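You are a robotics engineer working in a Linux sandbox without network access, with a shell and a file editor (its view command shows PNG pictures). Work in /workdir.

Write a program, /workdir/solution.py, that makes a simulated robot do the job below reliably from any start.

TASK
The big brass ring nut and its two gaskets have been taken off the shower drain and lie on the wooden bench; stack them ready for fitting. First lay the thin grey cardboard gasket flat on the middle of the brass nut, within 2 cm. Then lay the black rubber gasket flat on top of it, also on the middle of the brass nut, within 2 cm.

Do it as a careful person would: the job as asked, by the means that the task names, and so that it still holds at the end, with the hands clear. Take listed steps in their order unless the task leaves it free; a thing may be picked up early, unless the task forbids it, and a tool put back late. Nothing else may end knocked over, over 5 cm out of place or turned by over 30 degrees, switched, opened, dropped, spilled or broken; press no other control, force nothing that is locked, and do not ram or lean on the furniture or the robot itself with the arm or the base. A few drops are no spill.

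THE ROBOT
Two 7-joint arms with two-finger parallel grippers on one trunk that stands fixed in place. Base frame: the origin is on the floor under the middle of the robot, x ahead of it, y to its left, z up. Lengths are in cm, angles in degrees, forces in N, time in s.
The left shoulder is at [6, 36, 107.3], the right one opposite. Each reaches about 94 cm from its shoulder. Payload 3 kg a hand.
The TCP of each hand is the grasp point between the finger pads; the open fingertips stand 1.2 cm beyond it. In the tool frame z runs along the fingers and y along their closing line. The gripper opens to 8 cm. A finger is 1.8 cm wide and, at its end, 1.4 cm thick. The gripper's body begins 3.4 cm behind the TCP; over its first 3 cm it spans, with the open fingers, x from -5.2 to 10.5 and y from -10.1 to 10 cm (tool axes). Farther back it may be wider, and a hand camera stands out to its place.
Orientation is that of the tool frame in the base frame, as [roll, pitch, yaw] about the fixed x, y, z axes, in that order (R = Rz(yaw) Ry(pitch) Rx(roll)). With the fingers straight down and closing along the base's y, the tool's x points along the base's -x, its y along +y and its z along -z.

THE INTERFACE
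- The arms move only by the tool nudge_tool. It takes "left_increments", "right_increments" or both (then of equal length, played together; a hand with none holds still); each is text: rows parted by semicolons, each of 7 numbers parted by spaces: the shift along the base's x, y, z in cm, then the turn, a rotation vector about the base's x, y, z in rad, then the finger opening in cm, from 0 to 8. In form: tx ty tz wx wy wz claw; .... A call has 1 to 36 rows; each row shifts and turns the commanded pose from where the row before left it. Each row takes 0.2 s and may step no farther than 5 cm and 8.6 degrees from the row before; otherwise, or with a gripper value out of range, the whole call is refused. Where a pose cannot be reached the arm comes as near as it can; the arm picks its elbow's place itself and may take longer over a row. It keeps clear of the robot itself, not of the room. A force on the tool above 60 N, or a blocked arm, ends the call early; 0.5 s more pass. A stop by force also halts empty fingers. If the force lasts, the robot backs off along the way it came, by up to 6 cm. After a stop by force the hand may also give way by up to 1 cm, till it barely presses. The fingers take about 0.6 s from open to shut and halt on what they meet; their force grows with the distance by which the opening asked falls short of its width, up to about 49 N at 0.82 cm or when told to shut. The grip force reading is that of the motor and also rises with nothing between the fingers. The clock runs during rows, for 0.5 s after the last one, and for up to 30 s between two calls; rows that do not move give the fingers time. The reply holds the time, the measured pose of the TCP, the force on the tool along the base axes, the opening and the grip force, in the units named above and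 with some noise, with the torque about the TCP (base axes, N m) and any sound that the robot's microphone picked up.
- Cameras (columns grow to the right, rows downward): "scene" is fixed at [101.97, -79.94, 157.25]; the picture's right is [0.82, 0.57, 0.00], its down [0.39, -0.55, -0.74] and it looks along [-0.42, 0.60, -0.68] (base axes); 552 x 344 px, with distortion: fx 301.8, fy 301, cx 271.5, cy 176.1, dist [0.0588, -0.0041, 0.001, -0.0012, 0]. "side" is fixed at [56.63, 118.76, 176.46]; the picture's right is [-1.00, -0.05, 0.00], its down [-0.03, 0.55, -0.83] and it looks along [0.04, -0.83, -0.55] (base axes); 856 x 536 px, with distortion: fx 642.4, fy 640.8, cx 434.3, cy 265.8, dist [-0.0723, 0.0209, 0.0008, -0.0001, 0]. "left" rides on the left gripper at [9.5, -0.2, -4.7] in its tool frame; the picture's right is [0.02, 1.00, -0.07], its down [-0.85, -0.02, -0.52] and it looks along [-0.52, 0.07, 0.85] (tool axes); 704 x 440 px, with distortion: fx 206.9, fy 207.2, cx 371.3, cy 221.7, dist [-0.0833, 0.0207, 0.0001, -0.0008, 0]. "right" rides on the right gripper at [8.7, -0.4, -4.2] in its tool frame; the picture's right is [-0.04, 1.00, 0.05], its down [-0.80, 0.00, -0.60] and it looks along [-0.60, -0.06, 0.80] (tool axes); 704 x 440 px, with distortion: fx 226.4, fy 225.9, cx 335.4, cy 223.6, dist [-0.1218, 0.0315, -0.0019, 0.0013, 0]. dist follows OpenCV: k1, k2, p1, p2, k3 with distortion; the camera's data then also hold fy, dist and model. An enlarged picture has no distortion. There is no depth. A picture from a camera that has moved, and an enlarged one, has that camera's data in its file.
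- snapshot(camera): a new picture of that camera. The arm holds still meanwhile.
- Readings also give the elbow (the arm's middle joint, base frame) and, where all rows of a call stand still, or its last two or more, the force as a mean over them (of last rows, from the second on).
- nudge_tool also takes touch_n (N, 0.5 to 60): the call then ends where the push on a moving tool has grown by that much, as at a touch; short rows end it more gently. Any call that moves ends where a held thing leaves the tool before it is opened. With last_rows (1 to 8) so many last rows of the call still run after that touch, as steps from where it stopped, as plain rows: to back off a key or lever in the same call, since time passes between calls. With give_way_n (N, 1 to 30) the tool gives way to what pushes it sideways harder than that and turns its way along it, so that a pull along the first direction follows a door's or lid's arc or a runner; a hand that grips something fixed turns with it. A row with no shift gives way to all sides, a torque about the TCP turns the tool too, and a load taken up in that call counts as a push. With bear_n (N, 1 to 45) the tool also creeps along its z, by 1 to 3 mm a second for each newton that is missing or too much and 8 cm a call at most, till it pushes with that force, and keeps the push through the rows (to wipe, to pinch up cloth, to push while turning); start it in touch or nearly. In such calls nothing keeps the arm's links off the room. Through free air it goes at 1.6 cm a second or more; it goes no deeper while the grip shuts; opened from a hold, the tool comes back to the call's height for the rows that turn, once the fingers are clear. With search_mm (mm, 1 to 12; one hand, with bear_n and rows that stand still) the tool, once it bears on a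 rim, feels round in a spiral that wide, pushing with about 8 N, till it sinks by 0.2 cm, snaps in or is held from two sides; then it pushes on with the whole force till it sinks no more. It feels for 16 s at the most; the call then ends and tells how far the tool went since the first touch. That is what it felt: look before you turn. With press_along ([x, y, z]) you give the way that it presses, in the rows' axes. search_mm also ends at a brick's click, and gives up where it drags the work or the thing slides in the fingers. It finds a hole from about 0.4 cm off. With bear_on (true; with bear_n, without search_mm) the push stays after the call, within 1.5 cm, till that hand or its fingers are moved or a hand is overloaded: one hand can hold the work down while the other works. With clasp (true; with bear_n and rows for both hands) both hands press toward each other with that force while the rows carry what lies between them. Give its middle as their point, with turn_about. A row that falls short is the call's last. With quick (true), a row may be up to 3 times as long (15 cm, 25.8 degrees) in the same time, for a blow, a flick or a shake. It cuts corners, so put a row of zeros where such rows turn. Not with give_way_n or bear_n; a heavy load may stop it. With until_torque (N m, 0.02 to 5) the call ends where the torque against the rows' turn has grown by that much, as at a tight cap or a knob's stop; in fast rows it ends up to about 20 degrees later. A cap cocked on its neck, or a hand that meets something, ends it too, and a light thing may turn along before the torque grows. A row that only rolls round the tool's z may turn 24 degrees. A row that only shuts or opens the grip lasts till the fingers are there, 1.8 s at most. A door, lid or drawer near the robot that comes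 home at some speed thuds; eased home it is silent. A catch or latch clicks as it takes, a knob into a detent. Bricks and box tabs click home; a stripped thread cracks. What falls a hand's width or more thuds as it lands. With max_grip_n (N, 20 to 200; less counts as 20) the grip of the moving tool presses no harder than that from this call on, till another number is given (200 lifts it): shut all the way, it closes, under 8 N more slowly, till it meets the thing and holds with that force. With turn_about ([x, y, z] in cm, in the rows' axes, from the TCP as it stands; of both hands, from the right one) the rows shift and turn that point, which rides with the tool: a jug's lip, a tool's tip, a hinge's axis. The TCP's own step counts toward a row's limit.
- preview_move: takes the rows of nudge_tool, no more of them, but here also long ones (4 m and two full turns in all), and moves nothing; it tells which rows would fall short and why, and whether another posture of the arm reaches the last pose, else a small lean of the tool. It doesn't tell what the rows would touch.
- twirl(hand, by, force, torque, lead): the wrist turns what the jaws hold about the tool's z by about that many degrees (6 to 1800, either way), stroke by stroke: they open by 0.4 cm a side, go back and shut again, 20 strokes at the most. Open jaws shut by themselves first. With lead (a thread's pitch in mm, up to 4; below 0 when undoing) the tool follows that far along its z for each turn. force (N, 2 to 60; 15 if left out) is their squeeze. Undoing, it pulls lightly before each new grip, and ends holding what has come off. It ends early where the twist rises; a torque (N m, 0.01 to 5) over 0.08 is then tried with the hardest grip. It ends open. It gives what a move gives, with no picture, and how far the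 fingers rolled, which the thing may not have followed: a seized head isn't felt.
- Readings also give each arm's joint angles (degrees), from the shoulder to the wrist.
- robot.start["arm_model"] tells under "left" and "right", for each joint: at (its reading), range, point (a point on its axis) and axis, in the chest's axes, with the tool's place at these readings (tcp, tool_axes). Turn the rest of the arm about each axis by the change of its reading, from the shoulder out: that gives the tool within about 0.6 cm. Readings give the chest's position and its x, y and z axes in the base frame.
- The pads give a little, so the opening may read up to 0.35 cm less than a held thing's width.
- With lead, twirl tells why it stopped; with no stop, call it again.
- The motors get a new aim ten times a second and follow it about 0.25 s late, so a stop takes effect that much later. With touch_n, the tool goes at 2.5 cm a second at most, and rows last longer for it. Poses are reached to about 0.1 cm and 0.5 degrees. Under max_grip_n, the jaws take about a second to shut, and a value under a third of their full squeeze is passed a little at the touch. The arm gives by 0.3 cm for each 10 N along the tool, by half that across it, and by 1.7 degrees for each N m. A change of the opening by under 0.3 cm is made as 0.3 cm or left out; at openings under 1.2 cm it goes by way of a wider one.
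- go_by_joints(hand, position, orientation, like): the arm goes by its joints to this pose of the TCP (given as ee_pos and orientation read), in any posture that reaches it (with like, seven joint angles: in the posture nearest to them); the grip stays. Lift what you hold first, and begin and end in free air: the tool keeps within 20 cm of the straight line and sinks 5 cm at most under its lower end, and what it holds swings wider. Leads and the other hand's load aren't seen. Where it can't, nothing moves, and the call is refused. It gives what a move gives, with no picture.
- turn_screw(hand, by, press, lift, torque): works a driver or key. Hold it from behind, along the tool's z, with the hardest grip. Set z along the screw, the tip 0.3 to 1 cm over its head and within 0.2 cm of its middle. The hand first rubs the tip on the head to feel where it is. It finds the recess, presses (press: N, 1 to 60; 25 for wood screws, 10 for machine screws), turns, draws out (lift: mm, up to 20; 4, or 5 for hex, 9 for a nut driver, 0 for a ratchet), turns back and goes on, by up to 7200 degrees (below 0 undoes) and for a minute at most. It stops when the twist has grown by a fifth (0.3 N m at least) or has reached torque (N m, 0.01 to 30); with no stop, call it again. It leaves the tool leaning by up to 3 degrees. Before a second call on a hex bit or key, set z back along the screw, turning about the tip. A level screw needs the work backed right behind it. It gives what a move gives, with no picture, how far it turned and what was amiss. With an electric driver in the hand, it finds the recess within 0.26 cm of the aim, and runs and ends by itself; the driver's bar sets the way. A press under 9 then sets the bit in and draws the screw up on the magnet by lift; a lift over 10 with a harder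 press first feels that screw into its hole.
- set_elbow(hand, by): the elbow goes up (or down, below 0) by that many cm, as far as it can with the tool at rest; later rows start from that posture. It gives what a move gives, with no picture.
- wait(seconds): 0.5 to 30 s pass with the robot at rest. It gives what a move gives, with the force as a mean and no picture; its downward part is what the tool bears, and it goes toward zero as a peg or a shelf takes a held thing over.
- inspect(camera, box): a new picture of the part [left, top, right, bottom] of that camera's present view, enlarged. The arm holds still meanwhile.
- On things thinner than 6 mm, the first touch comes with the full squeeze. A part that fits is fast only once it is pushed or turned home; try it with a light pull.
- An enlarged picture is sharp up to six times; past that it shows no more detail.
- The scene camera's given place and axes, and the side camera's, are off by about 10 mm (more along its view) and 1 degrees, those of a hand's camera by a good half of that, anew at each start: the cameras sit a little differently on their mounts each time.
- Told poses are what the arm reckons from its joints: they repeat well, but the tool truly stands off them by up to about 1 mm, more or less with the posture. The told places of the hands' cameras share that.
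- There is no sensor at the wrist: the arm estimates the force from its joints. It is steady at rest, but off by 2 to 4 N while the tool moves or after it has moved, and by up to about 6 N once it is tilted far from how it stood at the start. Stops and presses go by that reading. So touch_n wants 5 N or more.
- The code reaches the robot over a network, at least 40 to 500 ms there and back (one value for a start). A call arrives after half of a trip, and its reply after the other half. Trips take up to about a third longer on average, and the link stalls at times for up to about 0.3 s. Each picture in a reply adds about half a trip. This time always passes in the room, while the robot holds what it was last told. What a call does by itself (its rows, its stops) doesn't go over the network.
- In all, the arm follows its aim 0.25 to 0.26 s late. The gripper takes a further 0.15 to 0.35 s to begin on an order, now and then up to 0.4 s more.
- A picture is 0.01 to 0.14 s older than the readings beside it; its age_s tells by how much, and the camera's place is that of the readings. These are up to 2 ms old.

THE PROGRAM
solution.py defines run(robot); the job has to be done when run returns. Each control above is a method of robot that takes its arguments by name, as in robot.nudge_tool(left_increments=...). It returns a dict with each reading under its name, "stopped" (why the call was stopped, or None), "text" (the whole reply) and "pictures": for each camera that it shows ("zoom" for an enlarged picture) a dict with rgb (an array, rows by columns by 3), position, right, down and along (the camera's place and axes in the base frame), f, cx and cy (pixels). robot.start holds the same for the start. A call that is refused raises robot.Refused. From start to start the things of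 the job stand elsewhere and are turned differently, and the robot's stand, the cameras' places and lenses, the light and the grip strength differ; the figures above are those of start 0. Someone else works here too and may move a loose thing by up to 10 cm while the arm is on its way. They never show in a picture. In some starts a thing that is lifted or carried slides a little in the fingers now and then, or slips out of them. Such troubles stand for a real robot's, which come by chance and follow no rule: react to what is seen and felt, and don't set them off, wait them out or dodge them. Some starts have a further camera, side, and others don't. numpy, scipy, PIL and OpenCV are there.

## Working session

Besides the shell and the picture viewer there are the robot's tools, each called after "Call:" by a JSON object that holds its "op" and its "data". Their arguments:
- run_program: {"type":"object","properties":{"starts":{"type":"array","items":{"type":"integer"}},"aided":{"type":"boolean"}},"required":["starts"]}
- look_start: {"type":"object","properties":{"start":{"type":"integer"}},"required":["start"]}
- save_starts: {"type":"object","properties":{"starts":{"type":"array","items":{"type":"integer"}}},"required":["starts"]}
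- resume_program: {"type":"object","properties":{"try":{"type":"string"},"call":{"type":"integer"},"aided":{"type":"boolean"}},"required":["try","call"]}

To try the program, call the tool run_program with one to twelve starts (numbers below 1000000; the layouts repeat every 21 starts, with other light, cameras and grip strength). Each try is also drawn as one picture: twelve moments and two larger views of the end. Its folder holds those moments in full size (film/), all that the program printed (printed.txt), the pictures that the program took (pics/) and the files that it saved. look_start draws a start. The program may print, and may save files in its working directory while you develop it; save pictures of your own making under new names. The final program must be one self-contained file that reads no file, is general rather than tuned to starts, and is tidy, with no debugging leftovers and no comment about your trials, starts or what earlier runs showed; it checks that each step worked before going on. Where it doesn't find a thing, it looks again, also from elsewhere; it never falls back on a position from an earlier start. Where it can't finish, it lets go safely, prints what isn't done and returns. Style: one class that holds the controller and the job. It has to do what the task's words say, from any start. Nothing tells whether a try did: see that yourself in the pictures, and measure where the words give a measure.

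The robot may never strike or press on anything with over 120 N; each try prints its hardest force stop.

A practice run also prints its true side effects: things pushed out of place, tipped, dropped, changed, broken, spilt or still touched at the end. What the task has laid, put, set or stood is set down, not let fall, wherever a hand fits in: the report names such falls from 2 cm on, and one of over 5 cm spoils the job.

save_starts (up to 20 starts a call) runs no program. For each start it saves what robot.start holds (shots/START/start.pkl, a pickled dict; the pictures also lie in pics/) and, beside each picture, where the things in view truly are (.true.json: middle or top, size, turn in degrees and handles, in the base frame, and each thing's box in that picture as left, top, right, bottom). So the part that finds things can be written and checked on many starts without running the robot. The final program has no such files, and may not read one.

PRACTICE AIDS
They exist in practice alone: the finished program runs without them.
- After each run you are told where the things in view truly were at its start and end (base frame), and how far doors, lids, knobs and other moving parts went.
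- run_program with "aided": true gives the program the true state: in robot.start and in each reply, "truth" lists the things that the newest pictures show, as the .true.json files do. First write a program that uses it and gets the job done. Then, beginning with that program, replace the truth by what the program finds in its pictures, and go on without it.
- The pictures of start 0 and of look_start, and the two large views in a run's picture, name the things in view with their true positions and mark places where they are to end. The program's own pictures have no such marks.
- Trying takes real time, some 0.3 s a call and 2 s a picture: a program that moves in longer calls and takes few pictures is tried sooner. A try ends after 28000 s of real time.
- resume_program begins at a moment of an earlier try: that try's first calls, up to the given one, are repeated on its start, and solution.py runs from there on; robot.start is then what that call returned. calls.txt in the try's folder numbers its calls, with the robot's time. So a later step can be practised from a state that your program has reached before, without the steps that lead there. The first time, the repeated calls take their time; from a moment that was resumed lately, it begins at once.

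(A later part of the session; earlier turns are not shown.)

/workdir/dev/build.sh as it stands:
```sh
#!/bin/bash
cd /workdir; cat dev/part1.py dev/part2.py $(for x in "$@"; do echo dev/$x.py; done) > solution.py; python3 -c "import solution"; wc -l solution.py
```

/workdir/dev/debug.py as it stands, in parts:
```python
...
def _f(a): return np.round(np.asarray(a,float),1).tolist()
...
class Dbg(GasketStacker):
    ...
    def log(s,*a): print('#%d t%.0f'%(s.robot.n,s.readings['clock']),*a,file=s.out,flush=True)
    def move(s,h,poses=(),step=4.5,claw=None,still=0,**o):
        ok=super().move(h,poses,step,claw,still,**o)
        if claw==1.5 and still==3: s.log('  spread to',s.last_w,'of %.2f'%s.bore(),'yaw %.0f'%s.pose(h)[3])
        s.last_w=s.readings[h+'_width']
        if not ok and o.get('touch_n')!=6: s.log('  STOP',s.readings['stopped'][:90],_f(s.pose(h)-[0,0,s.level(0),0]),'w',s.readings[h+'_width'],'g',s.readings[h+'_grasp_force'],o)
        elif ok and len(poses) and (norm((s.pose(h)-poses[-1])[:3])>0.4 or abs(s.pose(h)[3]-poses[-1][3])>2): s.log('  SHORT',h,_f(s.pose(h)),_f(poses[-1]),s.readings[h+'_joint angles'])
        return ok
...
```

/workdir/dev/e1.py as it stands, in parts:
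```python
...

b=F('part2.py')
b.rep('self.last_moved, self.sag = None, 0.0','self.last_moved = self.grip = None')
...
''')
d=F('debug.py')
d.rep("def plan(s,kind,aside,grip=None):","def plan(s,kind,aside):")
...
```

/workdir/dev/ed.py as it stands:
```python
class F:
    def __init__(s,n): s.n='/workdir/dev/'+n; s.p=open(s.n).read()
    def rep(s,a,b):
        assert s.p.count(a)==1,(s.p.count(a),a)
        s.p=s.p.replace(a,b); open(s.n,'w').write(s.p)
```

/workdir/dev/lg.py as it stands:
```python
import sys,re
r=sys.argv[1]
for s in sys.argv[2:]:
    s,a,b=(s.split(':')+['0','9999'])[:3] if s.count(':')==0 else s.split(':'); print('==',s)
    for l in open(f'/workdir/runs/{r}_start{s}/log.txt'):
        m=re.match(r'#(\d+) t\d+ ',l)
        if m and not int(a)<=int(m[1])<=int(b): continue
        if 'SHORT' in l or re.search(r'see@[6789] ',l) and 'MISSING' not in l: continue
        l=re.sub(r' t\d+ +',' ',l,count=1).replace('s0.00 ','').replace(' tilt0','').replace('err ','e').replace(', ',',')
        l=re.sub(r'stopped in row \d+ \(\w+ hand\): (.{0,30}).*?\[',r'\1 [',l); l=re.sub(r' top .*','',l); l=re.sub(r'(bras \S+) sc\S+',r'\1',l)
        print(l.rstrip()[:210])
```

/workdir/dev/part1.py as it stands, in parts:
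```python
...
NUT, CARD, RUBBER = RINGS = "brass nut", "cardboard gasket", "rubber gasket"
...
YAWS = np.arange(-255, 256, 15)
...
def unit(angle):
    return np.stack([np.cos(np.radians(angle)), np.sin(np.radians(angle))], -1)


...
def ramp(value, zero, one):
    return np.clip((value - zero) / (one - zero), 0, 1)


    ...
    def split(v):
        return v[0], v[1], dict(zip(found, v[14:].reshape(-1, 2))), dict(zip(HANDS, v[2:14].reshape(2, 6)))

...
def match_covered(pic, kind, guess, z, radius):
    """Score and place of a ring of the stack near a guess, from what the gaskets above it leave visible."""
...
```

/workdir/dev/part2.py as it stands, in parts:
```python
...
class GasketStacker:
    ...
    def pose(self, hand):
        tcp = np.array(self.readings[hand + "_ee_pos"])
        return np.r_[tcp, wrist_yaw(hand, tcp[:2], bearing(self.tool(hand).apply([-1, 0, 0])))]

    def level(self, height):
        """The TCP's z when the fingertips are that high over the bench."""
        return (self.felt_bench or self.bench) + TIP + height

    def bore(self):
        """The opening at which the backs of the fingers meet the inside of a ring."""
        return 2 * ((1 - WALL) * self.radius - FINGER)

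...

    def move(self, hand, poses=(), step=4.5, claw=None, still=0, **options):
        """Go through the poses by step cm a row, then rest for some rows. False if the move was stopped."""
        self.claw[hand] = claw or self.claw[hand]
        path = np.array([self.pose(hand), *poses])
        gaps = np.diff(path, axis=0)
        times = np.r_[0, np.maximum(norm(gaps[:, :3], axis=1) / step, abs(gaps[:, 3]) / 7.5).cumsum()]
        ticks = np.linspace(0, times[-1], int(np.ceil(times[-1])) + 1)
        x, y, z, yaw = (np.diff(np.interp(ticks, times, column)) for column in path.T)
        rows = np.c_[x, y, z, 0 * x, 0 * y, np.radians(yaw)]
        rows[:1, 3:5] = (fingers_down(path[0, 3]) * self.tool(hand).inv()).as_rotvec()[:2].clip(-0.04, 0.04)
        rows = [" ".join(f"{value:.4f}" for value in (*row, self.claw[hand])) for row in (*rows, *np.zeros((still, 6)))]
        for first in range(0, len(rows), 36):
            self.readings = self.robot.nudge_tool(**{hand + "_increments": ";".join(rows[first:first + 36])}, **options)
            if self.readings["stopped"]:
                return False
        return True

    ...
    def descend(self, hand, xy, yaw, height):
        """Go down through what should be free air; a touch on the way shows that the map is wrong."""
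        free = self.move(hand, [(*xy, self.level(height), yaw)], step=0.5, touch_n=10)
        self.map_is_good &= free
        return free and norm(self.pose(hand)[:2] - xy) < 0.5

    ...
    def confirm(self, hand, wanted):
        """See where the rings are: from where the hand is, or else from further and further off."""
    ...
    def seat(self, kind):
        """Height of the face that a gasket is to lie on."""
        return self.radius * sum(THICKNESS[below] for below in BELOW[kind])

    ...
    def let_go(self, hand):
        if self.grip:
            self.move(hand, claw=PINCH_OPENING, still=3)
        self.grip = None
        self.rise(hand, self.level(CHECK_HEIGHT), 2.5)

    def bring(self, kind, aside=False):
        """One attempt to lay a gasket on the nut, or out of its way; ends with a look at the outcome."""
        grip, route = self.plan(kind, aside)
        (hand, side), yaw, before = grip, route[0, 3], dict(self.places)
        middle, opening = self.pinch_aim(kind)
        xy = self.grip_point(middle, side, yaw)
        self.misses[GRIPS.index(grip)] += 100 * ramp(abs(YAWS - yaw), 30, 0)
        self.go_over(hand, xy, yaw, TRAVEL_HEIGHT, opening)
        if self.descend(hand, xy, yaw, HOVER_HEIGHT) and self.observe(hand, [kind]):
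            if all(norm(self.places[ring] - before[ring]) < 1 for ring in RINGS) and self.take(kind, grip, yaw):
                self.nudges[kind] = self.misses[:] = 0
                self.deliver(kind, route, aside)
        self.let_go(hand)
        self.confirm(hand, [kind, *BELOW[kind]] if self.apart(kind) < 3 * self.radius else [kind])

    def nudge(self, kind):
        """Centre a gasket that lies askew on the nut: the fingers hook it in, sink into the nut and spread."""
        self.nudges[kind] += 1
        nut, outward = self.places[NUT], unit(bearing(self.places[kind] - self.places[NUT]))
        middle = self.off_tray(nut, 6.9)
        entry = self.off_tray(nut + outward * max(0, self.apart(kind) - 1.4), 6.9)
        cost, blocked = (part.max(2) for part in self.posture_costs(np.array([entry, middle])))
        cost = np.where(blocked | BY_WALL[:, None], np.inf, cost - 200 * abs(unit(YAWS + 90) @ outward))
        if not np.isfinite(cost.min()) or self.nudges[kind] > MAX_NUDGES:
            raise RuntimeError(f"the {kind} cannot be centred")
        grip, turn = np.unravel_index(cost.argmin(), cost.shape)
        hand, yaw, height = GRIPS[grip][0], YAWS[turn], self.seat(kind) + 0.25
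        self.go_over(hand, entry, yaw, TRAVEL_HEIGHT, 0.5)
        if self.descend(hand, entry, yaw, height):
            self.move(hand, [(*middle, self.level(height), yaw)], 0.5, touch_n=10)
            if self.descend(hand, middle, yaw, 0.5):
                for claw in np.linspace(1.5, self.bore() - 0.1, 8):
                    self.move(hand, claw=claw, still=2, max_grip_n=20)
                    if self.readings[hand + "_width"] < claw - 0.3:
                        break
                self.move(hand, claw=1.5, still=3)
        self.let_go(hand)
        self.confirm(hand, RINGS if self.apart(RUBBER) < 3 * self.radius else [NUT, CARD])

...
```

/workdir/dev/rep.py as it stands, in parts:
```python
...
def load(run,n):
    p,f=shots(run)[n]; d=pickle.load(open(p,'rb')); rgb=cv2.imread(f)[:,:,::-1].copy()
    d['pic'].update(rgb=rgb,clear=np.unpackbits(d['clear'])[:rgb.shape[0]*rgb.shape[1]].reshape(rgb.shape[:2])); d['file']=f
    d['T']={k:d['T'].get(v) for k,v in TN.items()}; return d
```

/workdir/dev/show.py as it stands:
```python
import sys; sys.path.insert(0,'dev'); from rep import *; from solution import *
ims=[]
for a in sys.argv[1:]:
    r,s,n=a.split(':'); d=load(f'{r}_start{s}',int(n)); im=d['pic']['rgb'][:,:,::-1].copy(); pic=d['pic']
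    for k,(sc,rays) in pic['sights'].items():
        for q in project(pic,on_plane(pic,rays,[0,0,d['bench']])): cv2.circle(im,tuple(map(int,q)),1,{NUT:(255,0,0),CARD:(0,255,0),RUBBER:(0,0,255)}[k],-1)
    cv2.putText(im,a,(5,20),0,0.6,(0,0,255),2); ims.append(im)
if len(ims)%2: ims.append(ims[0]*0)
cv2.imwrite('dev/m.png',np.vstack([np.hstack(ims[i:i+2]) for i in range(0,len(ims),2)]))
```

```bash
cd /workdir && python3 dev/lg.py 024 5:45:61 121:70:73; grep -h "see@3" runs/02[024]*/log.txt | grep -c .;  grep "see@3" runs/02[024]*/log.txt | grep MISSING; grep -h "NUDGE card" -A3 runs/024*/log.txt | grep -v "^--" | cut -c1-170; ls runs/024_start5/pics | tr '\n' ' '; python3 dev/show.py 024:5:56 024:5:61
```

```text
== 5
#45 see@12 card [61.8,5.6] sc0.97 [e0.19 h0.1]
#45 PLAN card  ('right',1) 12 [61.6,5.8,0.3,45.0] -> [74.8,-10.8,1.2,15.0]
#54 pinch ok z 76.40 ask 0.60 w 1.08 g 20.3
#57 see@3 bras [75.0,-10.8] [e0.24 h0.6] | card(held) [74.8,-10.8] s0.01 sc0.00 [e0.15 h2.9 tilt1]
#57 MISS-PLACE card [-0.9,-3.2] 3.3
#61 see@13 bras [70.2,-2.9] [e0.29 h0.6] | card [73.5,-13.0] s0.01 sc0.81 [e0.17 h-0.0]
#61 PLAN card  ('right',-1) 7 [73.6,-12.3,1.2,-30.0] -> [70.2,-2.9,1.2,-30.0]
== 121
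#70 pinch ok z 82.76 ask 6.42 w 5.94 g 0.0
#73 see@3 bras [61.3,-13.4] [e0.01 h0.6] | card MISSING [61.7,-13.5] s0.04 sc0.00 [e0.13 h1.4] | rubb(held) [61.2,-13.4] s0.01 sc0.00 [e0.12 h3.0 tilt1]
#73 PLAN rubb aside ('right',0) 8 [61.3,-13.4,1.5,0.0] -> [72.9,-4.2,1.5,0.0]
77
runs/024_start121/log.txt:#73 t154   see@3 bras [61.3, -13.4] s0.00 sc0.00 [err 0.01 h0.6 tilt0] | card MISSING [61.7, -13.5] s0.04 sc0.00 [err 0.13 h1.4 tilt0] | rubb(held) [61.2, -13.4] s0.01 sc0.00 [err 0.12 h3.0 tilt1]
#47 t99 NUDGE card 4.9
#62 t130   spread to 4.81 of 5.03 yaw 90
#64 t132   see@13 bras [70.2, -14.4] s0.00 sc0.42 [err 0.06 h0.6 tilt0] | card [70.2, -15.1] s0.01 sc0.68 [err 0.08 h1.3 tilt0]
#64 t132 PLAN rubb  ('right', 0) 14 [65.4, -33.8, 0.3, 15.0] -> [70.2, -14.4, 1.4, 15.0] top 1 edge 11.5 cpu 0.2
#46 t96 NUDGE card 3.5
#61 t127   spread to 5.33 of 5.64 yaw 30
#63 t128   see@13 bras [76.9, 8.2] s0.00 sc0.35 [err 0.16 h0.6 tilt0] | card [76.2, 7.8] s0.01 sc0.82 [err 0.05 h1.3 tilt0]
#63 t128 PLAN rubb  ('left', 0) 12 [60.9, 3.4, 0.3, 0.0] -> [76.9, 8.2, 1.5, 0.0] top 1 edge 6.9 cpu 0.1
#48 t118 NUDGE card 1.8
#64 t162   spread to 5.91 of 6.02 yaw -135
#66 t164   see@13 bras [38.6, 4.1] s0.00 sc0.35 [err 0.30 h0.6 tilt0] | card [38.4, 4.1] s0.05 sc0.50 [err 0.11 h1.4 tilt0]
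#66 t164 PLAN rubb  ('right', 1) 3 [58.6, -27.8, 0.3, 30.0] -> [55.6, -28.0, 0.3, 30.0] top 0 edge 22.8 cpu 0.3
#48 t112 NUDGE card 3.9
#63 t142   spread to 5.0 of 5.17 yaw 45
#65 t144   see@13 bras [71.7, -13.3] s0.00 sc0.44 [err 0.21 h0.7 tilt0] | card [72.1, -13.0] s0.03 sc0.64 [err 0.12 h1.4 tilt0]
#65 t144 PLAN rubb  ('right', 0) 18 [64.8, -39.4, 0.3, -15.0] -> [71.7, -13.3, 1.4, -15.0] top 1 edge 6.5 cpu 0.2
#46 t98 NUDGE card 4.0
#62 t136   spread to 5.55 of 5.69 yaw 90
#64 t138   see@13 bras [59.7, 12.5] s0.00 sc0.39 [err 0.19 h0.6 tilt0] | card [59.7, 12.5] s0.01 sc0.82 [err 0.14 h1.3 tilt0]
#64 t138 PLAN rubb  ('right', 0) 17 [67.2, -11.1, 0.3, 120.0] -> [59.7, 12.5, 1.5, 120.0] top 2 edge 8.4 cpu 0.2
#146 t322 NUDGE card 1.4
#162 t359   spread to 4.94 of 5.07 yaw -60
#164 t361   see@13 bras [62.4, 1.5] s0.00 sc0.38 [err 0.06 h0.5 tilt0] | card [62.2, 1.2] s0.01 sc0.00 [err 0.24 h1.2 tilt0] | rubb [62.4, 1.5] s0.03 sc0.86 [err 0.09 h1.
#166 t366 END
#46 t99 NUDGE card 3.2
#60 t130   spread to 4.72 of 5.81 yaw -135
#62 t132   see@13 bras [65.8, 6.1] s0.00 sc0.51 [err 0.23 h0.6 tilt0] | card [67.0, 5.3] s0.03 sc0.79 [err 0.13 h1.4 tilt0] | rubb [75.1, -11.4] s0.01 sc0.86 [err 0.15 h0
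#62 t132 NUDGE card 1.4
#76 t161   spread to 4.76 of 5.81 yaw -135
#78 t163   see@13 bras [65.5, 6.5] s0.00 sc0.51 [err 0.11 h0.6 tilt0] | card [66.3, 5.7] s0.01 sc0.79 [err 0.07 h1.4 tilt0] | rubb [75.1, -11.4] s0.01 sc0.86 [err 0.11 h0
#78 t163 PLAN rubb  ('right', 0) 13 [74.6, -11.4, 0.3, 30.0] -> [65.5, 6.5, 1.5, 30.0] top 2 edge 10.5 cpu 0.2
#111 t241 NUDGE card 1.7
#125 t272   spread to 4.72 of 5.81 yaw -105
#127 t274   see@13 bras [65.0, 6.9] s0.00 sc0.39 [err 0.12 h0.6 tilt0] | card [66.1, 6.0] s0.01 sc0.41 [err 0.21 h1.3 tilt0] | rubb [65.0, 6.0] s0.04 sc0.72 [err 0.18 h1.
#129 t280 END
#47 t98 NUDGE card 4.9
#62 t127   spread to 5.38 of 5.69 yaw -0
#64 t129   see@13 bras [76.0, -7.5] s0.00 sc0.37 [err 0.12 h0.7 tilt0] | card [75.2, -7.5] s0.02 sc0.84 [err 0.04 h1.4 tilt0]
#64 t129 PLAN rubb  ('right', 0) 23 [72.0, -36.1, 0.3, 15.0] -> [76.0, -7.5, 1.5, 0.0] top 2 edge 14.8 cpu 0.2
#93 t188 NUDGE card 1.5
#107 t217   spread to 4.56 of 5.69 yaw 15
#109 t219   see@13 bras [74.7, -8.2] s0.00 sc0.36 [err 0.17 h0.7 tilt0] | card [75.7, -7.8] s0.02 sc0.61 [err 0.10 h1.6 tilt5] | rubb [74.7, -6.8] s0.14 sc0.60 [err 0.19 
#109 t219 NUDGE rubb 1.4
#46 t95 NUDGE card 1.8
#61 t124   spread to 4.88 of 5.02 yaw -15
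#63 t126   see@13 bras [74.9, 25.4] s0.00 sc0.00 [err 0.19 h0.6 tilt0] | card [74.7, 25.3] s0.02 sc0.90 [err 0.02 h1.3 tilt0]
#63 t126 PLAN rubb  ('left', 0) 17 [66.4, -12.6, 0.3, -15.0] -> [75.6, 11.9, 1.4, 45.0] top 1 edge 9.6 cpu 0.2
#85 t177 NUDGE card 3.3
#100 t208   spread to 5.94 of 6.04 yaw -45
#102 t210   see@13 bras [77.7, -16.2] s0.00 sc0.36 [err 0.07 h0.6 tilt0] | card [77.9, -16.3] s0.04 sc0.67 [err 0.12 h1.4 tilt0]
#102 t210 PLAN rubb  ('right', 0) 25 [74.4, -52.1, 0.3, 30.0] -> [77.7, -16.2, 1.6, 30.0] top 2 edge 16.4 cpu 0.2
#137 t290 NUDGE card 1.6
#150 t319   spread to 4.91 of 6.04 yaw 45
#152 t321   see@13 bras [77.8, -16.3] s0.00 sc0.00 [err 0.09 h0.6 tilt0] | card [77.8, -16.1] s0.04 sc0.43 [err 0.16 h1.4 tilt0] | rubb [79.0, -16.5] s0.05 sc0.86 [err 0.
#152 t321 NUDGE rubb 1.2
#143 t279 NUDGE card 1.5
#158 t314   spread to 4.1 of 5.05 yaw 30
#160 t316   see@13 bras [70.6, -3.5] s0.00 sc0.00 [err 0.26 h0.6 tilt0] | card [70.5, -2.8] s0.03 sc0.58 [err 0.25 h1.2 tilt0] | rubb [71.2, -3.7] s0.01 sc0.87 [err 0.21 
#162 t322 END
000_left.json 000_left.png 000_right.json 000_right.png 000_scene.json 000_scene.png 000_side.json 000_side.png 003_left.json 003_left.png 007_right.json 007_right.png 010_right.json 010_right.png 013_right.json 013_right.png 015_right.json 015_right.png 018_right.json 018_right.png 020_right.json 020_right.png 022_right.json 022_right.png 026_left.json 026_left.png 029_left.json 029_left.png 031_left.json 031_left.png 034_left.json 034_left.png 036_left.json 036_left.png 038_left.json 038_left.png 046_right.json 046_right.png 056_right.json 056_right.png 062_right.json 062_right.png 072_right.json 072_right.png 077_right.json 077_right.png 082_right.json 082_right.png 090_right.json 090_right.png 095_right.json 095_right.png 104_right.json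 104_right.png 109_right.json 109_right.png 118_right.json 118_right.png 123_right.json 123_right.png 131_right.json 131_right.png 135_right.json 135_right.png 140_right.json 140_right.png 148_right.json 148_right.png 152_right.json 152_right.png 172_left.json 172_left.png 191_right.json 191_right.png Traceback (most recent call last):
  File "/workdir/dev/show.py", line 4, in <module>
    r,s,n=a.split(':'); d=load(f'{r}_start{s}',int(n)); im=d['pic']['rgb'][:,:,::-1].copy(); pic=d['pic']
                          ~~~~^^^^^^^^^^^^^^^^^^^^^^^^
  File "/workdir/dev/rep.py", line 9, in load
    p,f=shots(run)[n]; d=pickle.load(open(p,'rb')); rgb=cv2.imread(f)[:,:,::-1].copy()
        ~~~~~~~~~~^^^
KeyError: 56
```

```bash
cd /workdir && python3 dev/show.py 024:5:57 024:5:61 024:121:73 024:119:62; sed -n 54,62p runs/024_start5/calls.txt
```

```text
54 111.6 s nudge_tool
55 112.5 s nudge_tool
56 115.3 s nudge_tool
57 115.4 s snapshot
58 116.7 s nudge_tool
59 118.2 s nudge_tool
60 119.8 s nudge_tool
61 119.9 s snapshot
62 121.2 s nudge_tool
```

View /workdir/dev/m.png

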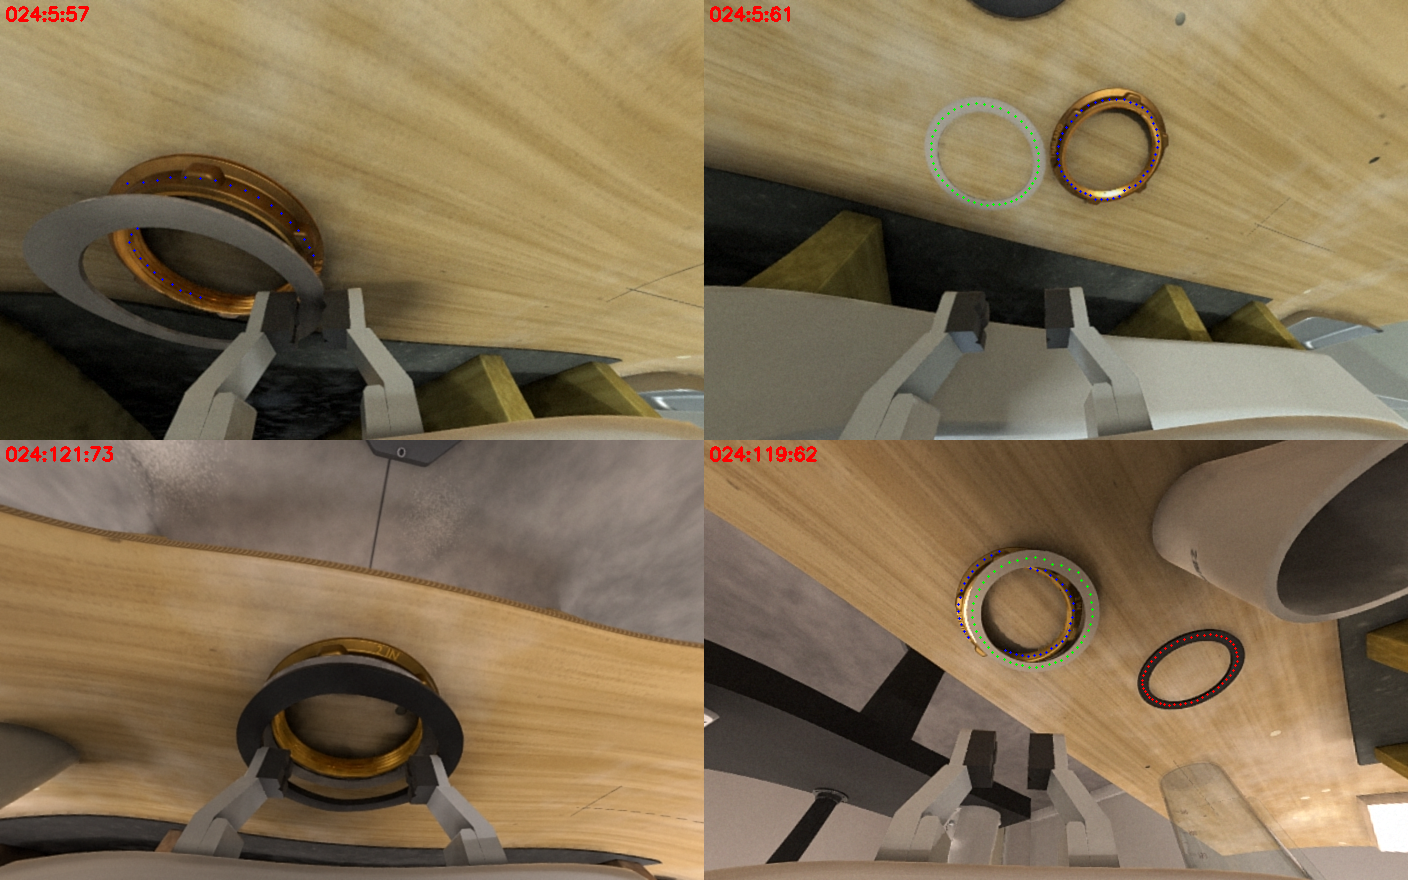

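```bash
cd /workdir && cat > dev/exp4.py <<'EOF'
def run(robot):
    s=Dbg(robot); h='right'; s.claw[h]=0.6
    def tell(a):
        r=robot.snapshot(camera=h); t=r.get('truth') or []
        if isinstance(t,dict): t=t.get('things',[])
        print(a,s.readings['clock'],_f(s.pose(h)),s.readings[h+'_width'],s.readings[h+'_contact_force'],[(x['name'][:4],x['centre'],x['tilt']) for x in t if 'nut' in x['name'] or 'card' in x['name']],s.readings['text'][-100:] if 'sound' in s.readings['text'] else '')
    x,y,z,yaw=s.pose(h); tell('start')
    s.move(h,[(x-0.7,y-3.2,z,yaw)],2); tell('moved')
    s.move(h,claw=2.4,still=3); tell('open')
    for k in range(3): s.move(h,[(x-0.7,y-3.2,z+3+3*k,yaw)],2.5); tell('up')
EOF
dev/build.sh debug exp4
```

```text
980 solution.py
```

Call:
{"op": "resume_program", "data": {"try": "024_start5", "call": 56, "aided": true}}

```text
start 5: the program ran to its end; ended at 122 s after 11 calls; force stops 0; side effects: lock nut was pushed out of place; picture: runs/025_start5/film.png
truly, at the start (base frame, cm): cardboard gasket middle [61.2, 5.1, 75.2], turned -133.0 degrees; brass lock nut middle [74.8, -10.9, 75.8], turned -117.0 degrees; flat rubber gasket middle [58.1, -13.7, 75.3], turned 71.0 degrees; lid middle [62.8, -37.1, 84.8], turned -66.0 degrees; washing soda tub middle [62.8, -37.1, 80.0], turned -66.0 degrees
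truly, at the end (base frame, cm): cardboard gasket middle [73.2, -12.8, 75.2], turned -150.0 degrees; brass lock nut middle [70.0, -3.1, 75.8], turned -117.0 degrees; flat rubber gasket middle [58.1, -13.7, 75.3], turned 71.0 degrees; lid middle [62.8, -37.1, 84.8], turned -66.0 degrees; washing soda tub middle [62.8, -37.1, 80.0], turned -66.0 degrees; steel drain strainer middle [104.6, -7.0, 86.2], turned -120.0 degrees
start 115.3 [73.7, -6.4, 79.3, 14.9] 1.08 [1.4, 2.3, 0.7] [('card', [74.7, -10.7, 78.1], 1), ('bras', [74.8, -10.9, 75.8], 0)] 
moved 116.4 [72.9, -9.5, 79.3, 14.9] 1.08 [-0.2, 2.5, 0.0] [('card', [74.0, -13.9, 78.1], 1), ('bras', [74.8, -10.9, 75.8], 0)] 
open 118.1 [72.9, -9.6, 79.3, 14.9] 2.38 [-0.4, 1.2, 1.7] [('card', [73.2, -12.8, 75.2], 0), ('bras', [70.0, -3.1, 75.8], 0)] 
up 119.2 [73.0, -9.6, 82.2, 14.9] 2.38 [1.5, 1.3, 0.2] [('card', [73.2, -12.8, 75.2], 0), ('bras', [70.0, -3.1, 75.8], 0)] 
up 120.5 [72.9, -9.6, 85.3, 14.9] 2.38 [2.5, 0.7, 1.3] [('card', [73.2, -12.8, 75.2], 0), ('bras', [70.0, -3.1, 75.8], 0)] 
up 121.5 [73.0, -9.6, 88.2, 14.9] 2.38 [0.7, 3.0, 0.8] [('card', [73.2, -12.8, 75.2], 0), ('bras', [70.0, -3.1, 75.8], 0)]
```

```bash
cd /workdir/dev
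python3 - <<'EOF'
from ed import F
b=F('part2.py')
b.rep('''    def move(self, hand, poses=(), step=4.5, claw=None, still=0, **options):
        """Go through the poses by step cm a row, then rest for some rows. False if the move was stopped."""
        self.claw[hand] = claw or self.claw[hand]
''','''    def move(self, hand, poses=(), step=4.5, claw=None, spread=0.0, still=0, **options):
        """Go through the poses by step cm a row, then rest for some rows. False if the move was stopped.

        The jaws go to the opening claw at once, and open by a further spread along the way.
        """
''')
b.rep('''        rows = [" ".join(f"{value:.4f}" for value in (*row, self.claw[hand])) for row in (*rows, *np.zeros((still, 6)))]
''','''        rows, self.claw[hand] = np.r_[rows, np.zeros((still, 6))], (claw or self.claw[hand]) + spread
        rows = np.c_[rows, np.linspace(self.claw[hand] - spread, self.claw[hand], len(rows))]
        rows = [" ".join(f"{value:.4f}" for value in row) for row in rows]
''')
i=b.p.index('        if self.descend(hand, entry, yaw, height):'); j=b.p.index('        self.let_go(hand)\n        self.confirm(hand, RINGS')
b.rep(b.p[i:j],'''        self.misses[grip] += 100 * ramp(abs(YAWS - yaw), 30, 0)
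        way_in = ((entry, height), (middle, height), (0.7 * middle + 0.3 * entry, 0.15))
        if all(self.descend(hand, xy, yaw, tips) for xy, tips in way_in):
            # Rising fingers lift the gasket's edge over the nut's rim as they push it.
            self.move(hand, [(*middle, self.level(0.4), yaw), (*middle, self.level(self.seat(CARD) - 0.2), yaw)],
                      0.06, claw=1.2, spread=self.bore() - 1.3, max_grip_n=20)
            self.move(hand, still=3)
            self.move(hand, claw=1.5, still=3)
''')
b.rep("cost - 200 * abs(unit(YAWS + 90) @ outward))","cost + self.misses - 400 * abs(unit(YAWS + 90) @ outward))")
d=F('debug.py')
d.rep("def move(s,h,poses=(),step=4.5,claw=None,still=0,**o):","def move(s,h,poses=(),step=4.5,claw=None,spread=0.0,still=0,**o):")
d.rep("ok=super().move(h,poses,step,claw,still,**o)","ok=super().move(h,poses,step,claw,spread,still,**o)")
EOF
sed -n '/def nudge/,/def next_step/p' part2.py
```

```text
    def nudge(self, kind):
        """Centre a gasket that lies askew on the nut: the fingers hook it in, sink into the nut and spread."""
        self.nudges[kind] += 1
        nut, outward = self.places[NUT], unit(bearing(self.places[kind] - self.places[NUT]))
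        middle = self.off_tray(nut, 6.9)
        entry = self.off_tray(nut + outward * max(0, self.apart(kind) - 1.4), 6.9)
        cost, blocked = (part.max(2) for part in self.posture_costs(np.array([entry, middle])))
        cost = np.where(blocked | BY_WALL[:, None], np.inf, cost + self.misses - 400 * abs(unit(YAWS + 90) @ outward))
        if not np.isfinite(cost.min()) or self.nudges[kind] > MAX_NUDGES:
            raise RuntimeError(f"the {kind} cannot be centred")
        grip, turn = np.unravel_index(cost.argmin(), cost.shape)
        hand, yaw, height = GRIPS[grip][0], YAWS[turn], self.seat(kind) + 0.25
        self.go_over(hand, entry, yaw, TRAVEL_HEIGHT, 0.5)
        self.misses[grip] += 100 * ramp(abs(YAWS - yaw), 30, 0)
        way_in = ((entry, height), (middle, height), (0.7 * middle + 0.3 * entry, 0.15))
        if all(self.descend(hand, xy, yaw, tips) for xy, tips in way_in):
            # Rising fingers lift the gasket's edge over the nut's rim as they push it.
            self.move(hand, [(*middle, self.level(0.4), yaw), (*middle, self.level(self.seat(CARD) - 0.2), yaw)],
                      0.06, claw=1.2, spread=self.bore() - 1.3, max_grip_n=20)
            self.move(hand, still=3)
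            self.move(hand, claw=1.5, still=3)
        self.let_go(hand)
        self.confirm(hand, RINGS if self.apart(RUBBER) < 3 * self.radius else [NUT, CARD])

    def next_step(self):
```

```bash
cd /workdir/dev && python3 - <<'EOF'
from ed import F
b=F('part2.py')
b.rep('''            self.move(hand, [(*middle, self.level(0.4), yaw), (*middle, self.level(self.seat(CARD) - 0.2), yaw)],
                      0.06, claw=1.2, spread=self.bore() - 1.3, max_grip_n=20)
''','''            rim = (*middle, self.level(self.seat(CARD) - 0.2), yaw)
            self.move(hand, [rim], 0.09, claw=1.2, spread=self.bore() - 1.3, max_grip_n=20)
''')
EOF
./build.sh debug exp5; cd ..; cat dev/rep.py; cat > dev/vc.py <<'EOF'
import sys,glob,re; sys.path.insert(0,'dev'); from rep import *; from solution import *
for run in sorted(sum([glob.glob(f'runs/{a}*') for a in sys.argv[1:]],[])):
    o=[]
    for l in open(run+'/log.txt'):
        if 'rubb(held)' in l:
            n=int(l.split()[0][1:]); d=load(run[5:],n); pic=d['pic']; r=[]
            for k in (NUT,CARD):
                if d['T'][k]:
                    c=np.array(d['T'][k]['centre'][:2]); sc,p=match_covered(pic,k,c+0.2,d['bench'],d['radius']); r.append('%.2f/%.1f'%(sc,norm(p-c)))
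            o.append(f'{n}:'+','.join(r))
    print(run[5:],*o)
EOF
python3 dev/vc.py 020 022 024
```

```text
994 solution.py
import sys,glob,pickle,os,re; sys.path.insert(0,'/workdir'); import numpy as np, cv2
TN={'cardboard gasket':'cardboard gasket','brass nut':'brass lock nut','rubber gasket':'flat rubber gasket'}
def shots(run):
    P=sorted(glob.glob(f'/workdir/runs/{run}/p[0-9]*.pkl'))
    F=[f for f in sorted(glob.glob(f'/workdir/runs/{run}/pics/*.png')) if not os.path.basename(f).startswith('000') and re.search('left|right',f)]
    assert len(P)==len(F),(run,len(P),len(F))
    return {int(os.path.basename(p)[1:-4]):(p,f) for p,f in zip(P,F)}
def load(run,n):
    p,f=shots(run)[n]; d=pickle.load(open(p,'rb')); rgb=cv2.imread(f)[:,:,::-1].copy()
    d['pic'].update(rgb=rgb,clear=np.unpackbits(d['clear'])[:rgb.shape[0]*rgb.shape[1]].reshape(rgb.shape[:2])); d['file']=f
    d['T']={k:d['T'].get(v) for k,v in TN.items()}; return d
020_start106 149:0.27/0.2,0.21/0.0
020_start109 72:0.35/0.2,0.10/0.0
020_start116 58:0.31/0.3,0.17/0.2
020_start118 84:0.32/0.2,0.01/0.3
020_start120 98:0.30/0.2,0.05/0.0
020_start125 120:0.32/0.4,0.14/0.4
022_start10 70:0.37/0.0,0.31/0.2
022_start108 83:0.20/0.0,0.29/0.2
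022_start109 87:0.32/0.2,0.22/0.2
022_start111 87:0.22/0.4,0.30/0.0
022_start114 85:0.37/0.2,0.13/0.0
022_start116 71:0.33/0.4,0.19/0.2 340:0.32/0.3,0.22/0.2 444:0.35/0.2,0.02/0.3
022_start119 84:0.37/0.2,0.07/0.2
022_start121 71:0.25/0.2,0.24/0.2
022_start123 73:0.32/0.0,0.11/0.0
022_start127 85:0.44/0.0,0.11/0.0 126:0.49/0.0,0.07/0.0
022_start21 87:0.07/6.2,0.71/6.1
022_start5
024_start10 75:0.40/0.0,0.21/0.0 104:0.43/0.0,0.24/0.0
024_start108 74:0.22/0.2,0.29/0.0 111:0.21/0.2,0.25/0.0 148:0.24/0.2,0.27/0.0
024_start109 92:0.36/0.2,0.25/0.2
024_start111 76:0.39/0.2,0.06/0.3 105:0.36/0.2,0.15/0.3
024_start114 75:0.29/0.3,0.09/0.3
024_start116 74:0.28/0.3,0.27/0.2 112:0.21/0.4,0.28/0.2 142:0.51/0.2,0.20/0.3
024_start119 90:0.40/0.2,-0.00/0.2
024_start121 73:0.43/0.0,0.32/7.9 89:0.40/0.0,0.10/0.4
024_start123 75:0.19/0.2,0.33/0.0
024_start127 88:0.35/0.2,0.21/0.2
024_start21 113:0.40/0.0,0.21/0.3
024_start5 122:0.35/0.3,0.12/0.3
```

Call:
{"op": "run_program", "data": {"starts": [2,3,10,18,20,26,111,114,119,121,123,127], "aided": true}}

```text
start 2: the program ran to its end; ended at 212 s after 96 calls; force stops 0; side effects: lock nut was pushed out of place; picture: runs/026_start2/film.png
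truly, at the start (base frame, cm): cardboard gasket middle [58.2, 48.0, 74.0], turned 42.0 degrees; brass lock nut middle [70.3, 14.4, 74.5], turned 69.0 degrees; flat rubber gasket middle [63.2, -11.4, 74.0], turned -122.0 degrees; medium pvc pipe middle [58.9, 27.5, 79.6], turned 111.0 degrees; long pvc pipe middle [67.9, -29.5, 81.0], turned -36.0 degrees; measuring jug middle [61.9, 72.2, 80.7], turned 89.0 degrees
truly, at the end (base frame, cm): cardboard gasket middle [72.6, 19.2, 75.2], turned 62.0 degrees; brass lock nut middle [72.1, 19.4, 74.5], turned 69.0 degrees; flat rubber gasket middle [71.3, 19.3, 75.3], turned -101.0 degrees; measuring jug middle [61.9, 72.2, 80.7], turned 89.0 degrees
The cardboard gasket lies flat, 0.7 cm from the middle of the nut.
The rubber gasket lies flat, 0.7 cm from the middle of the nut.

start 3: the program ran to its end; ended at 254 s after 96 calls; force stops 0; side effects: none; picture: runs/026_start3/film.png
truly, at the start (base frame, cm): cardboard gasket middle [68.7, 34.2, 80.3], turned 123.0 degrees; brass lock nut middle [76.8, 8.1, 80.9], turned 102.0 degrees; flat rubber gasket middle [61.0, 3.0, 80.4], turned -101.0 degrees; measuring jug middle [58.4, 58.9, 87.4], turned 147.0 degrees; long pvc pipe middle [57.1, 20.4, 87.9], turned -30.0 degrees
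truly, at the end (base frame, cm): cardboard gasket middle [76.8, 8.7, 81.8], turned 139.0 degrees; brass lock nut middle [77.9, 8.3, 80.9], turned 113.0 degrees; flat rubber gasket middle [78.1, 8.5, 81.9], turned -132.0 degrees; measuring jug middle [58.4, 58.9, 87.4], turned 147.0 degrees
The cardboard gasket lies flat, 1.5 cm from the middle of the nut.
The rubber gasket lies flat, 0.6 cm from the middle of the nut.

start 10: the program ran to its end; ended at 177 s after 86 calls; force stops 0; side effects: none; picture: runs/026_start10/film.png
truly, at the start (base frame, cm): cardboard gasket middle [59.9, 8.5, 75.1], turned 139.0 degrees; brass lock nut middle [70.2, -14.4, 75.6], turned -128.0 degrees; flat rubber gasket middle [65.1, -33.2, 75.1], turned 152.0 degrees; long pvc pipe middle [59.9, -50.4, 82.1], turned -2.0 degrees; short pvc pipe middle [77.7, -44.5, 79.8], turned -133.0 degrees
truly, at the end (base frame, cm): cardboard gasket middle [70.3, -13.4, 76.3], turned 153.0 degrees; brass lock nut middle [70.2, -14.0, 75.6], turned -125.0 degrees; flat rubber gasket middle [70.0, -13.8, 76.5], turned -179.0 degrees; long pvc pipe middle [59.9, -50.4, 82.1], turned -2.0 degrees
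The cardboard gasket lies flat, 0.6 cm from the middle of the nut.
The rubber gasket lies flat, 0.2 cm from the middle of the nut.

start 18: the program ran to its end; ended at 303 s after 121 calls; force stops 0; side effects: none; picture: runs/026_start18/film.png
truly, at the start (base frame, cm): cardboard gasket middle [62.1, 21.3, 80.5], turned -148.0 degrees; brass lock nut middle [75.9, -7.6, 81.1], turned 51.0 degrees; flat rubber gasket middle [72.2, -36.4, 80.6], turned 147.0 degrees; short pvc pipe middle [62.5, 4.9, 85.6], turned 54.0 degrees; medium pvc pipe middle [68.9, -53.1, 86.6], turned -125.0 degrees; measuring jug middle [60.6, 47.4, 88.2], turned 160.0 degrees
truly, at the end (base frame, cm): cardboard gasket middle [76.9, -7.8, 81.8], turned -113.0 degrees; brass lock nut middle [76.3, -7.5, 81.1], turned 52.0 degrees; flat rubber gasket middle [74.6, -7.6, 81.8], turned 112.0 degrees; measuring jug middle [60.6, 47.4, 88.2], turned 160.0 degrees; medium pvc pipe middle [68.9, -53.1, 86.6], turned -125.0 degrees
The cardboard gasket lies flat, 0.6 cm from the middle of the nut.
The rubber gasket lies flat, 1.6 cm from the middle of the nut.

start 20: the program ran to its end; ended at 391 s after 179 calls; force stops 0; side effects: none; picture: runs/026_start20/film.png
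truly, at the start (base frame, cm): cardboard gasket middle [61.7, 24.3, 82.8], turned -176.0 degrees; brass lock nut middle [78.8, -17.7, 83.4], turned -13.0 degrees; flat rubber gasket middle [63.4, -40.3, 82.9], turned -82.0 degrees; long pvc pipe middle [70.0, 9.5, 90.6], turned -81.0 degrees; long pvc pipe middle [80.7, 0.9, 90.6], turned 139.0 degrees; lid middle [78.4, 35.8, 93.9], turned -102.0 degrees; washing soda tub middle [78.4, 35.8, 88.4], turned -102.0 degrees
truly, at the end (base frame, cm): cardboard gasket middle [78.0, -17.8, 84.1], turned -179.0 degrees; brass lock nut middle [78.8, -17.6, 83.4], turned -14.0 degrees; flat rubber gasket middle [78.7, -16.9, 84.4], turned -95.0 degrees
The cardboard gasket lies flat, 1.3 cm from the middle of the nut.
The rubber gasket lies flat, 0.6 cm from the middle of the nut.

start 26: the program ran to its end; ended at 250 s after 117 calls; force stops 0; side effects: none; picture: runs/026_start26/film.png
truly, at the start (base frame, cm): cardboard gasket middle [61.2, 5.0, 75.2], turned -133.0 degrees; brass lock nut middle [74.8, -10.9, 75.8], turned -117.0 degrees; flat rubber gasket middle [58.1, -13.7, 75.3], turned 71.0 degrees; lid middle [62.8, -37.1, 84.8], turned -66.0 degrees; washing soda tub middle [62.8, -37.1, 80.0], turned -66.0 degrees
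truly, at the end (base frame, cm): cardboard gasket middle [74.9, -10.7, 76.5], turned -162.0 degrees; brass lock nut middle [74.8, -10.9, 75.8], turned -117.0 degrees; flat rubber gasket middle [65.1, -0.6, 75.3], turned 100.0 degrees; lid middle [62.8, -37.1, 84.8], turned -66.0 degrees; washing soda tub middle [62.8, -37.1, 80.0], turned -66.0 degrees
Stopped: there is no free way for the rubber gasket
The cardboard gasket lies flat, 0.4 cm from the middle of the nut.
Not done: the rubber gasket does not lie flat on the middle of the nut.

start 111: the program ran to its end; ended at 218 s after 92 calls; force stops 0; side effects: none; picture: runs/026_start111/film.png
truly, at the start (base frame, cm): cardboard gasket middle [60.4, 20.2, 76.2], turned 157.0 degrees; brass lock nut middle [71.7, -13.4, 76.8], turned -105.0 degrees; flat rubber gasket middle [64.8, -39.5, 76.3], turned -44.0 degrees; long pvc pipe middle [78.1, -28.3, 83.5], turned -40.0 degrees; medium pvc pipe middle [76.4, 4.3, 82.0], turned -107.0 degrees
truly, at the end (base frame, cm): cardboard gasket middle [71.3, -13.3, 77.5], turned 165.0 degrees; brass lock nut middle [71.7, -13.4, 76.8], turned -105.0 degrees; flat rubber gasket middle [71.9, -12.4, 77.7], turned -33.0 degrees
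The cardboard gasket lies flat, 0.4 cm from the middle of the nut.
The rubber gasket lies flat, 1.1 cm from the middle of the nut.

start 114: the program ran to its end; ended at 470 s after 203 calls; force stops 0; side effects: none; picture: runs/026_start114/film.png
truly, at the start (base frame, cm): cardboard gasket middle [59.9, 69.7, 80.8], turned 19.0 degrees; brass lock nut middle [59.4, 12.7, 81.4], turned -128.0 degrees; flat rubber gasket middle [66.9, -11.5, 80.9], turned -18.0 degrees; long pvc pipe middle [63.6, 29.1, 88.5], turned -129.0 degrees
truly, at the end (base frame, cm): cardboard gasket middle [59.9, 11.9, 82.1], turned 29.0 degrees; brass lock nut middle [59.8, 11.8, 81.4], turned -123.0 degrees; flat rubber gasket middle [61.9, 11.5, 82.1], turned -11.0 degrees
Stopped: the rubber gasket cannot be centred
The cardboard gasket lies flat, 0.2 cm from the middle of the nut.
Not done: the rubber gasket does not lie flat on the middle of the nut.

start 119: the program ran to its end; ended at 316 s after 127 calls; force stops 0; side effects: none; picture: runs/026_start119/film.png
truly, at the start (base frame, cm): cardboard gasket middle [74.1, 22.2, 82.0], turned 56.0 degrees; brass lock nut middle [66.3, 5.8, 82.6], turned 121.0 degrees; flat rubber gasket middle [75.0, -11.3, 82.1], turned -118.0 degrees; measuring jug middle [67.9, -36.7, 89.3], turned -52.0 degrees; short pvc pipe middle [80.9, 3.1, 87.2], turned -34.0 degrees
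truly, at the end (base frame, cm): cardboard gasket middle [67.5, 4.7, 83.4], turned 51.0 degrees; brass lock nut middle [67.4, 5.1, 82.6], turned 117.0 degrees; flat rubber gasket middle [66.5, 5.3, 83.5], turned -122.0 degrees; measuring jug middle [67.9, -36.7, 89.3], turned -52.0 degrees
The cardboard gasket lies flat, 0.4 cm from the middle of the nut.
The rubber gasket lies flat, 0.7 cm from the middle of the nut.

start 121: the program ran to its end; ended at 239 s after 103 calls; force stops 0; side effects: none; picture: runs/026_start121/film.png
truly, at the start (base frame, cm): cardboard gasket middle [73.3, 15.6, 81.6], turned 32.0 degrees; brass lock nut middle [61.3, -13.4, 82.2], turned -48.0 degrees; flat rubber gasket middle [63.5, -62.5, 81.7], turned 147.0 degrees; medium pvc pipe middle [66.9, -40.6, 87.8], turned -99.0 degrees
truly, at the end (base frame, cm): cardboard gasket middle [61.0, -13.6, 83.0], turned 24.0 degrees; brass lock nut middle [61.1, -13.5, 82.2], turned -48.0 degrees; flat rubber gasket middle [62.0, -12.8, 82.9], turned 125.0 degrees; medium pvc pipe middle [66.9, -40.6, 87.8], turned -99.0 degrees
The cardboard gasket lies flat, 0.5 cm from the middle of the nut.
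The rubber gasket lies flat, 1.1 cm from the middle of the nut.

start 123: the program ran to its end; ended at 258 s after 110 calls; force stops 0; side effects: none; picture: runs/026_start123/film.png
truly, at the start (base frame, cm): cardboard gasket middle [62.1, 21.3, 80.5], turned -148.0 degrees; brass lock nut middle [75.9, -7.6, 81.1], turned 51.0 degrees; flat rubber gasket middle [72.2, -36.5, 80.6], turned 147.0 degrees; short pvc pipe middle [62.5, 4.9, 85.6], turned 54.0 degrees; medium pvc pipe middle [68.9, -53.1, 86.6], turned -125.0 degrees; measuring jug middle [60.7, 47.4, 88.2], turned 160.0 degrees
truly, at the end (base frame, cm): cardboard gasket middle [76.5, -7.2, 81.8], turned -125.0 degrees; brass lock nut middle [75.9, -7.2, 81.1], turned 51.0 degrees; flat rubber gasket middle [75.2, -7.3, 81.9], turned 93.0 degrees; measuring jug middle [60.7, 47.4, 88.2], turned 160.0 degrees; medium pvc pipe middle [68.9, -53.1, 86.6], turned -125.0 degrees
The cardboard gasket lies flat, 0.9 cm from the middle of the nut.
The rubber gasket lies flat, 0.4 cm from the middle of the nut.

start 127: the program ran to its end; ended at 279 s after 126 calls; force stops 0; side effects: none; picture: runs/026_start127/film.png
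truly, at the start (base frame, cm): cardboard gasket middle [77.6, 47.1, 73.7], turned -119.0 degrees; brass lock nut middle [74.5, 25.3, 74.2], turned 135.0 degrees; flat rubber gasket middle [66.3, -12.2, 73.8], turned -113.0 degrees; long pvc pipe middle [63.9, 10.1, 80.8], turned 47.0 degrees; lid middle [63.5, 66.4, 83.7], turned -104.0 degrees; washing soda tub middle [63.5, 66.4, 78.7], turned -104.0 degrees
truly, at the end (base frame, cm): cardboard gasket middle [74.8, 25.0, 74.9], turned -107.0 degrees; brass lock nut middle [74.6, 25.4, 74.2], turned 136.0 degrees; flat rubber gasket middle [74.5, 26.1, 75.0], turned 11.0 degrees; lid middle [63.5, 66.4, 83.7], turned -104.0 degrees; washing soda tub middle [63.5, 66.4, 78.7], turned -104.0 degrees
The cardboard gasket lies flat, 0.3 cm from the middle of the nut.
The rubber gasket lies flat, 0.8 cm from the middle of the nut.
```

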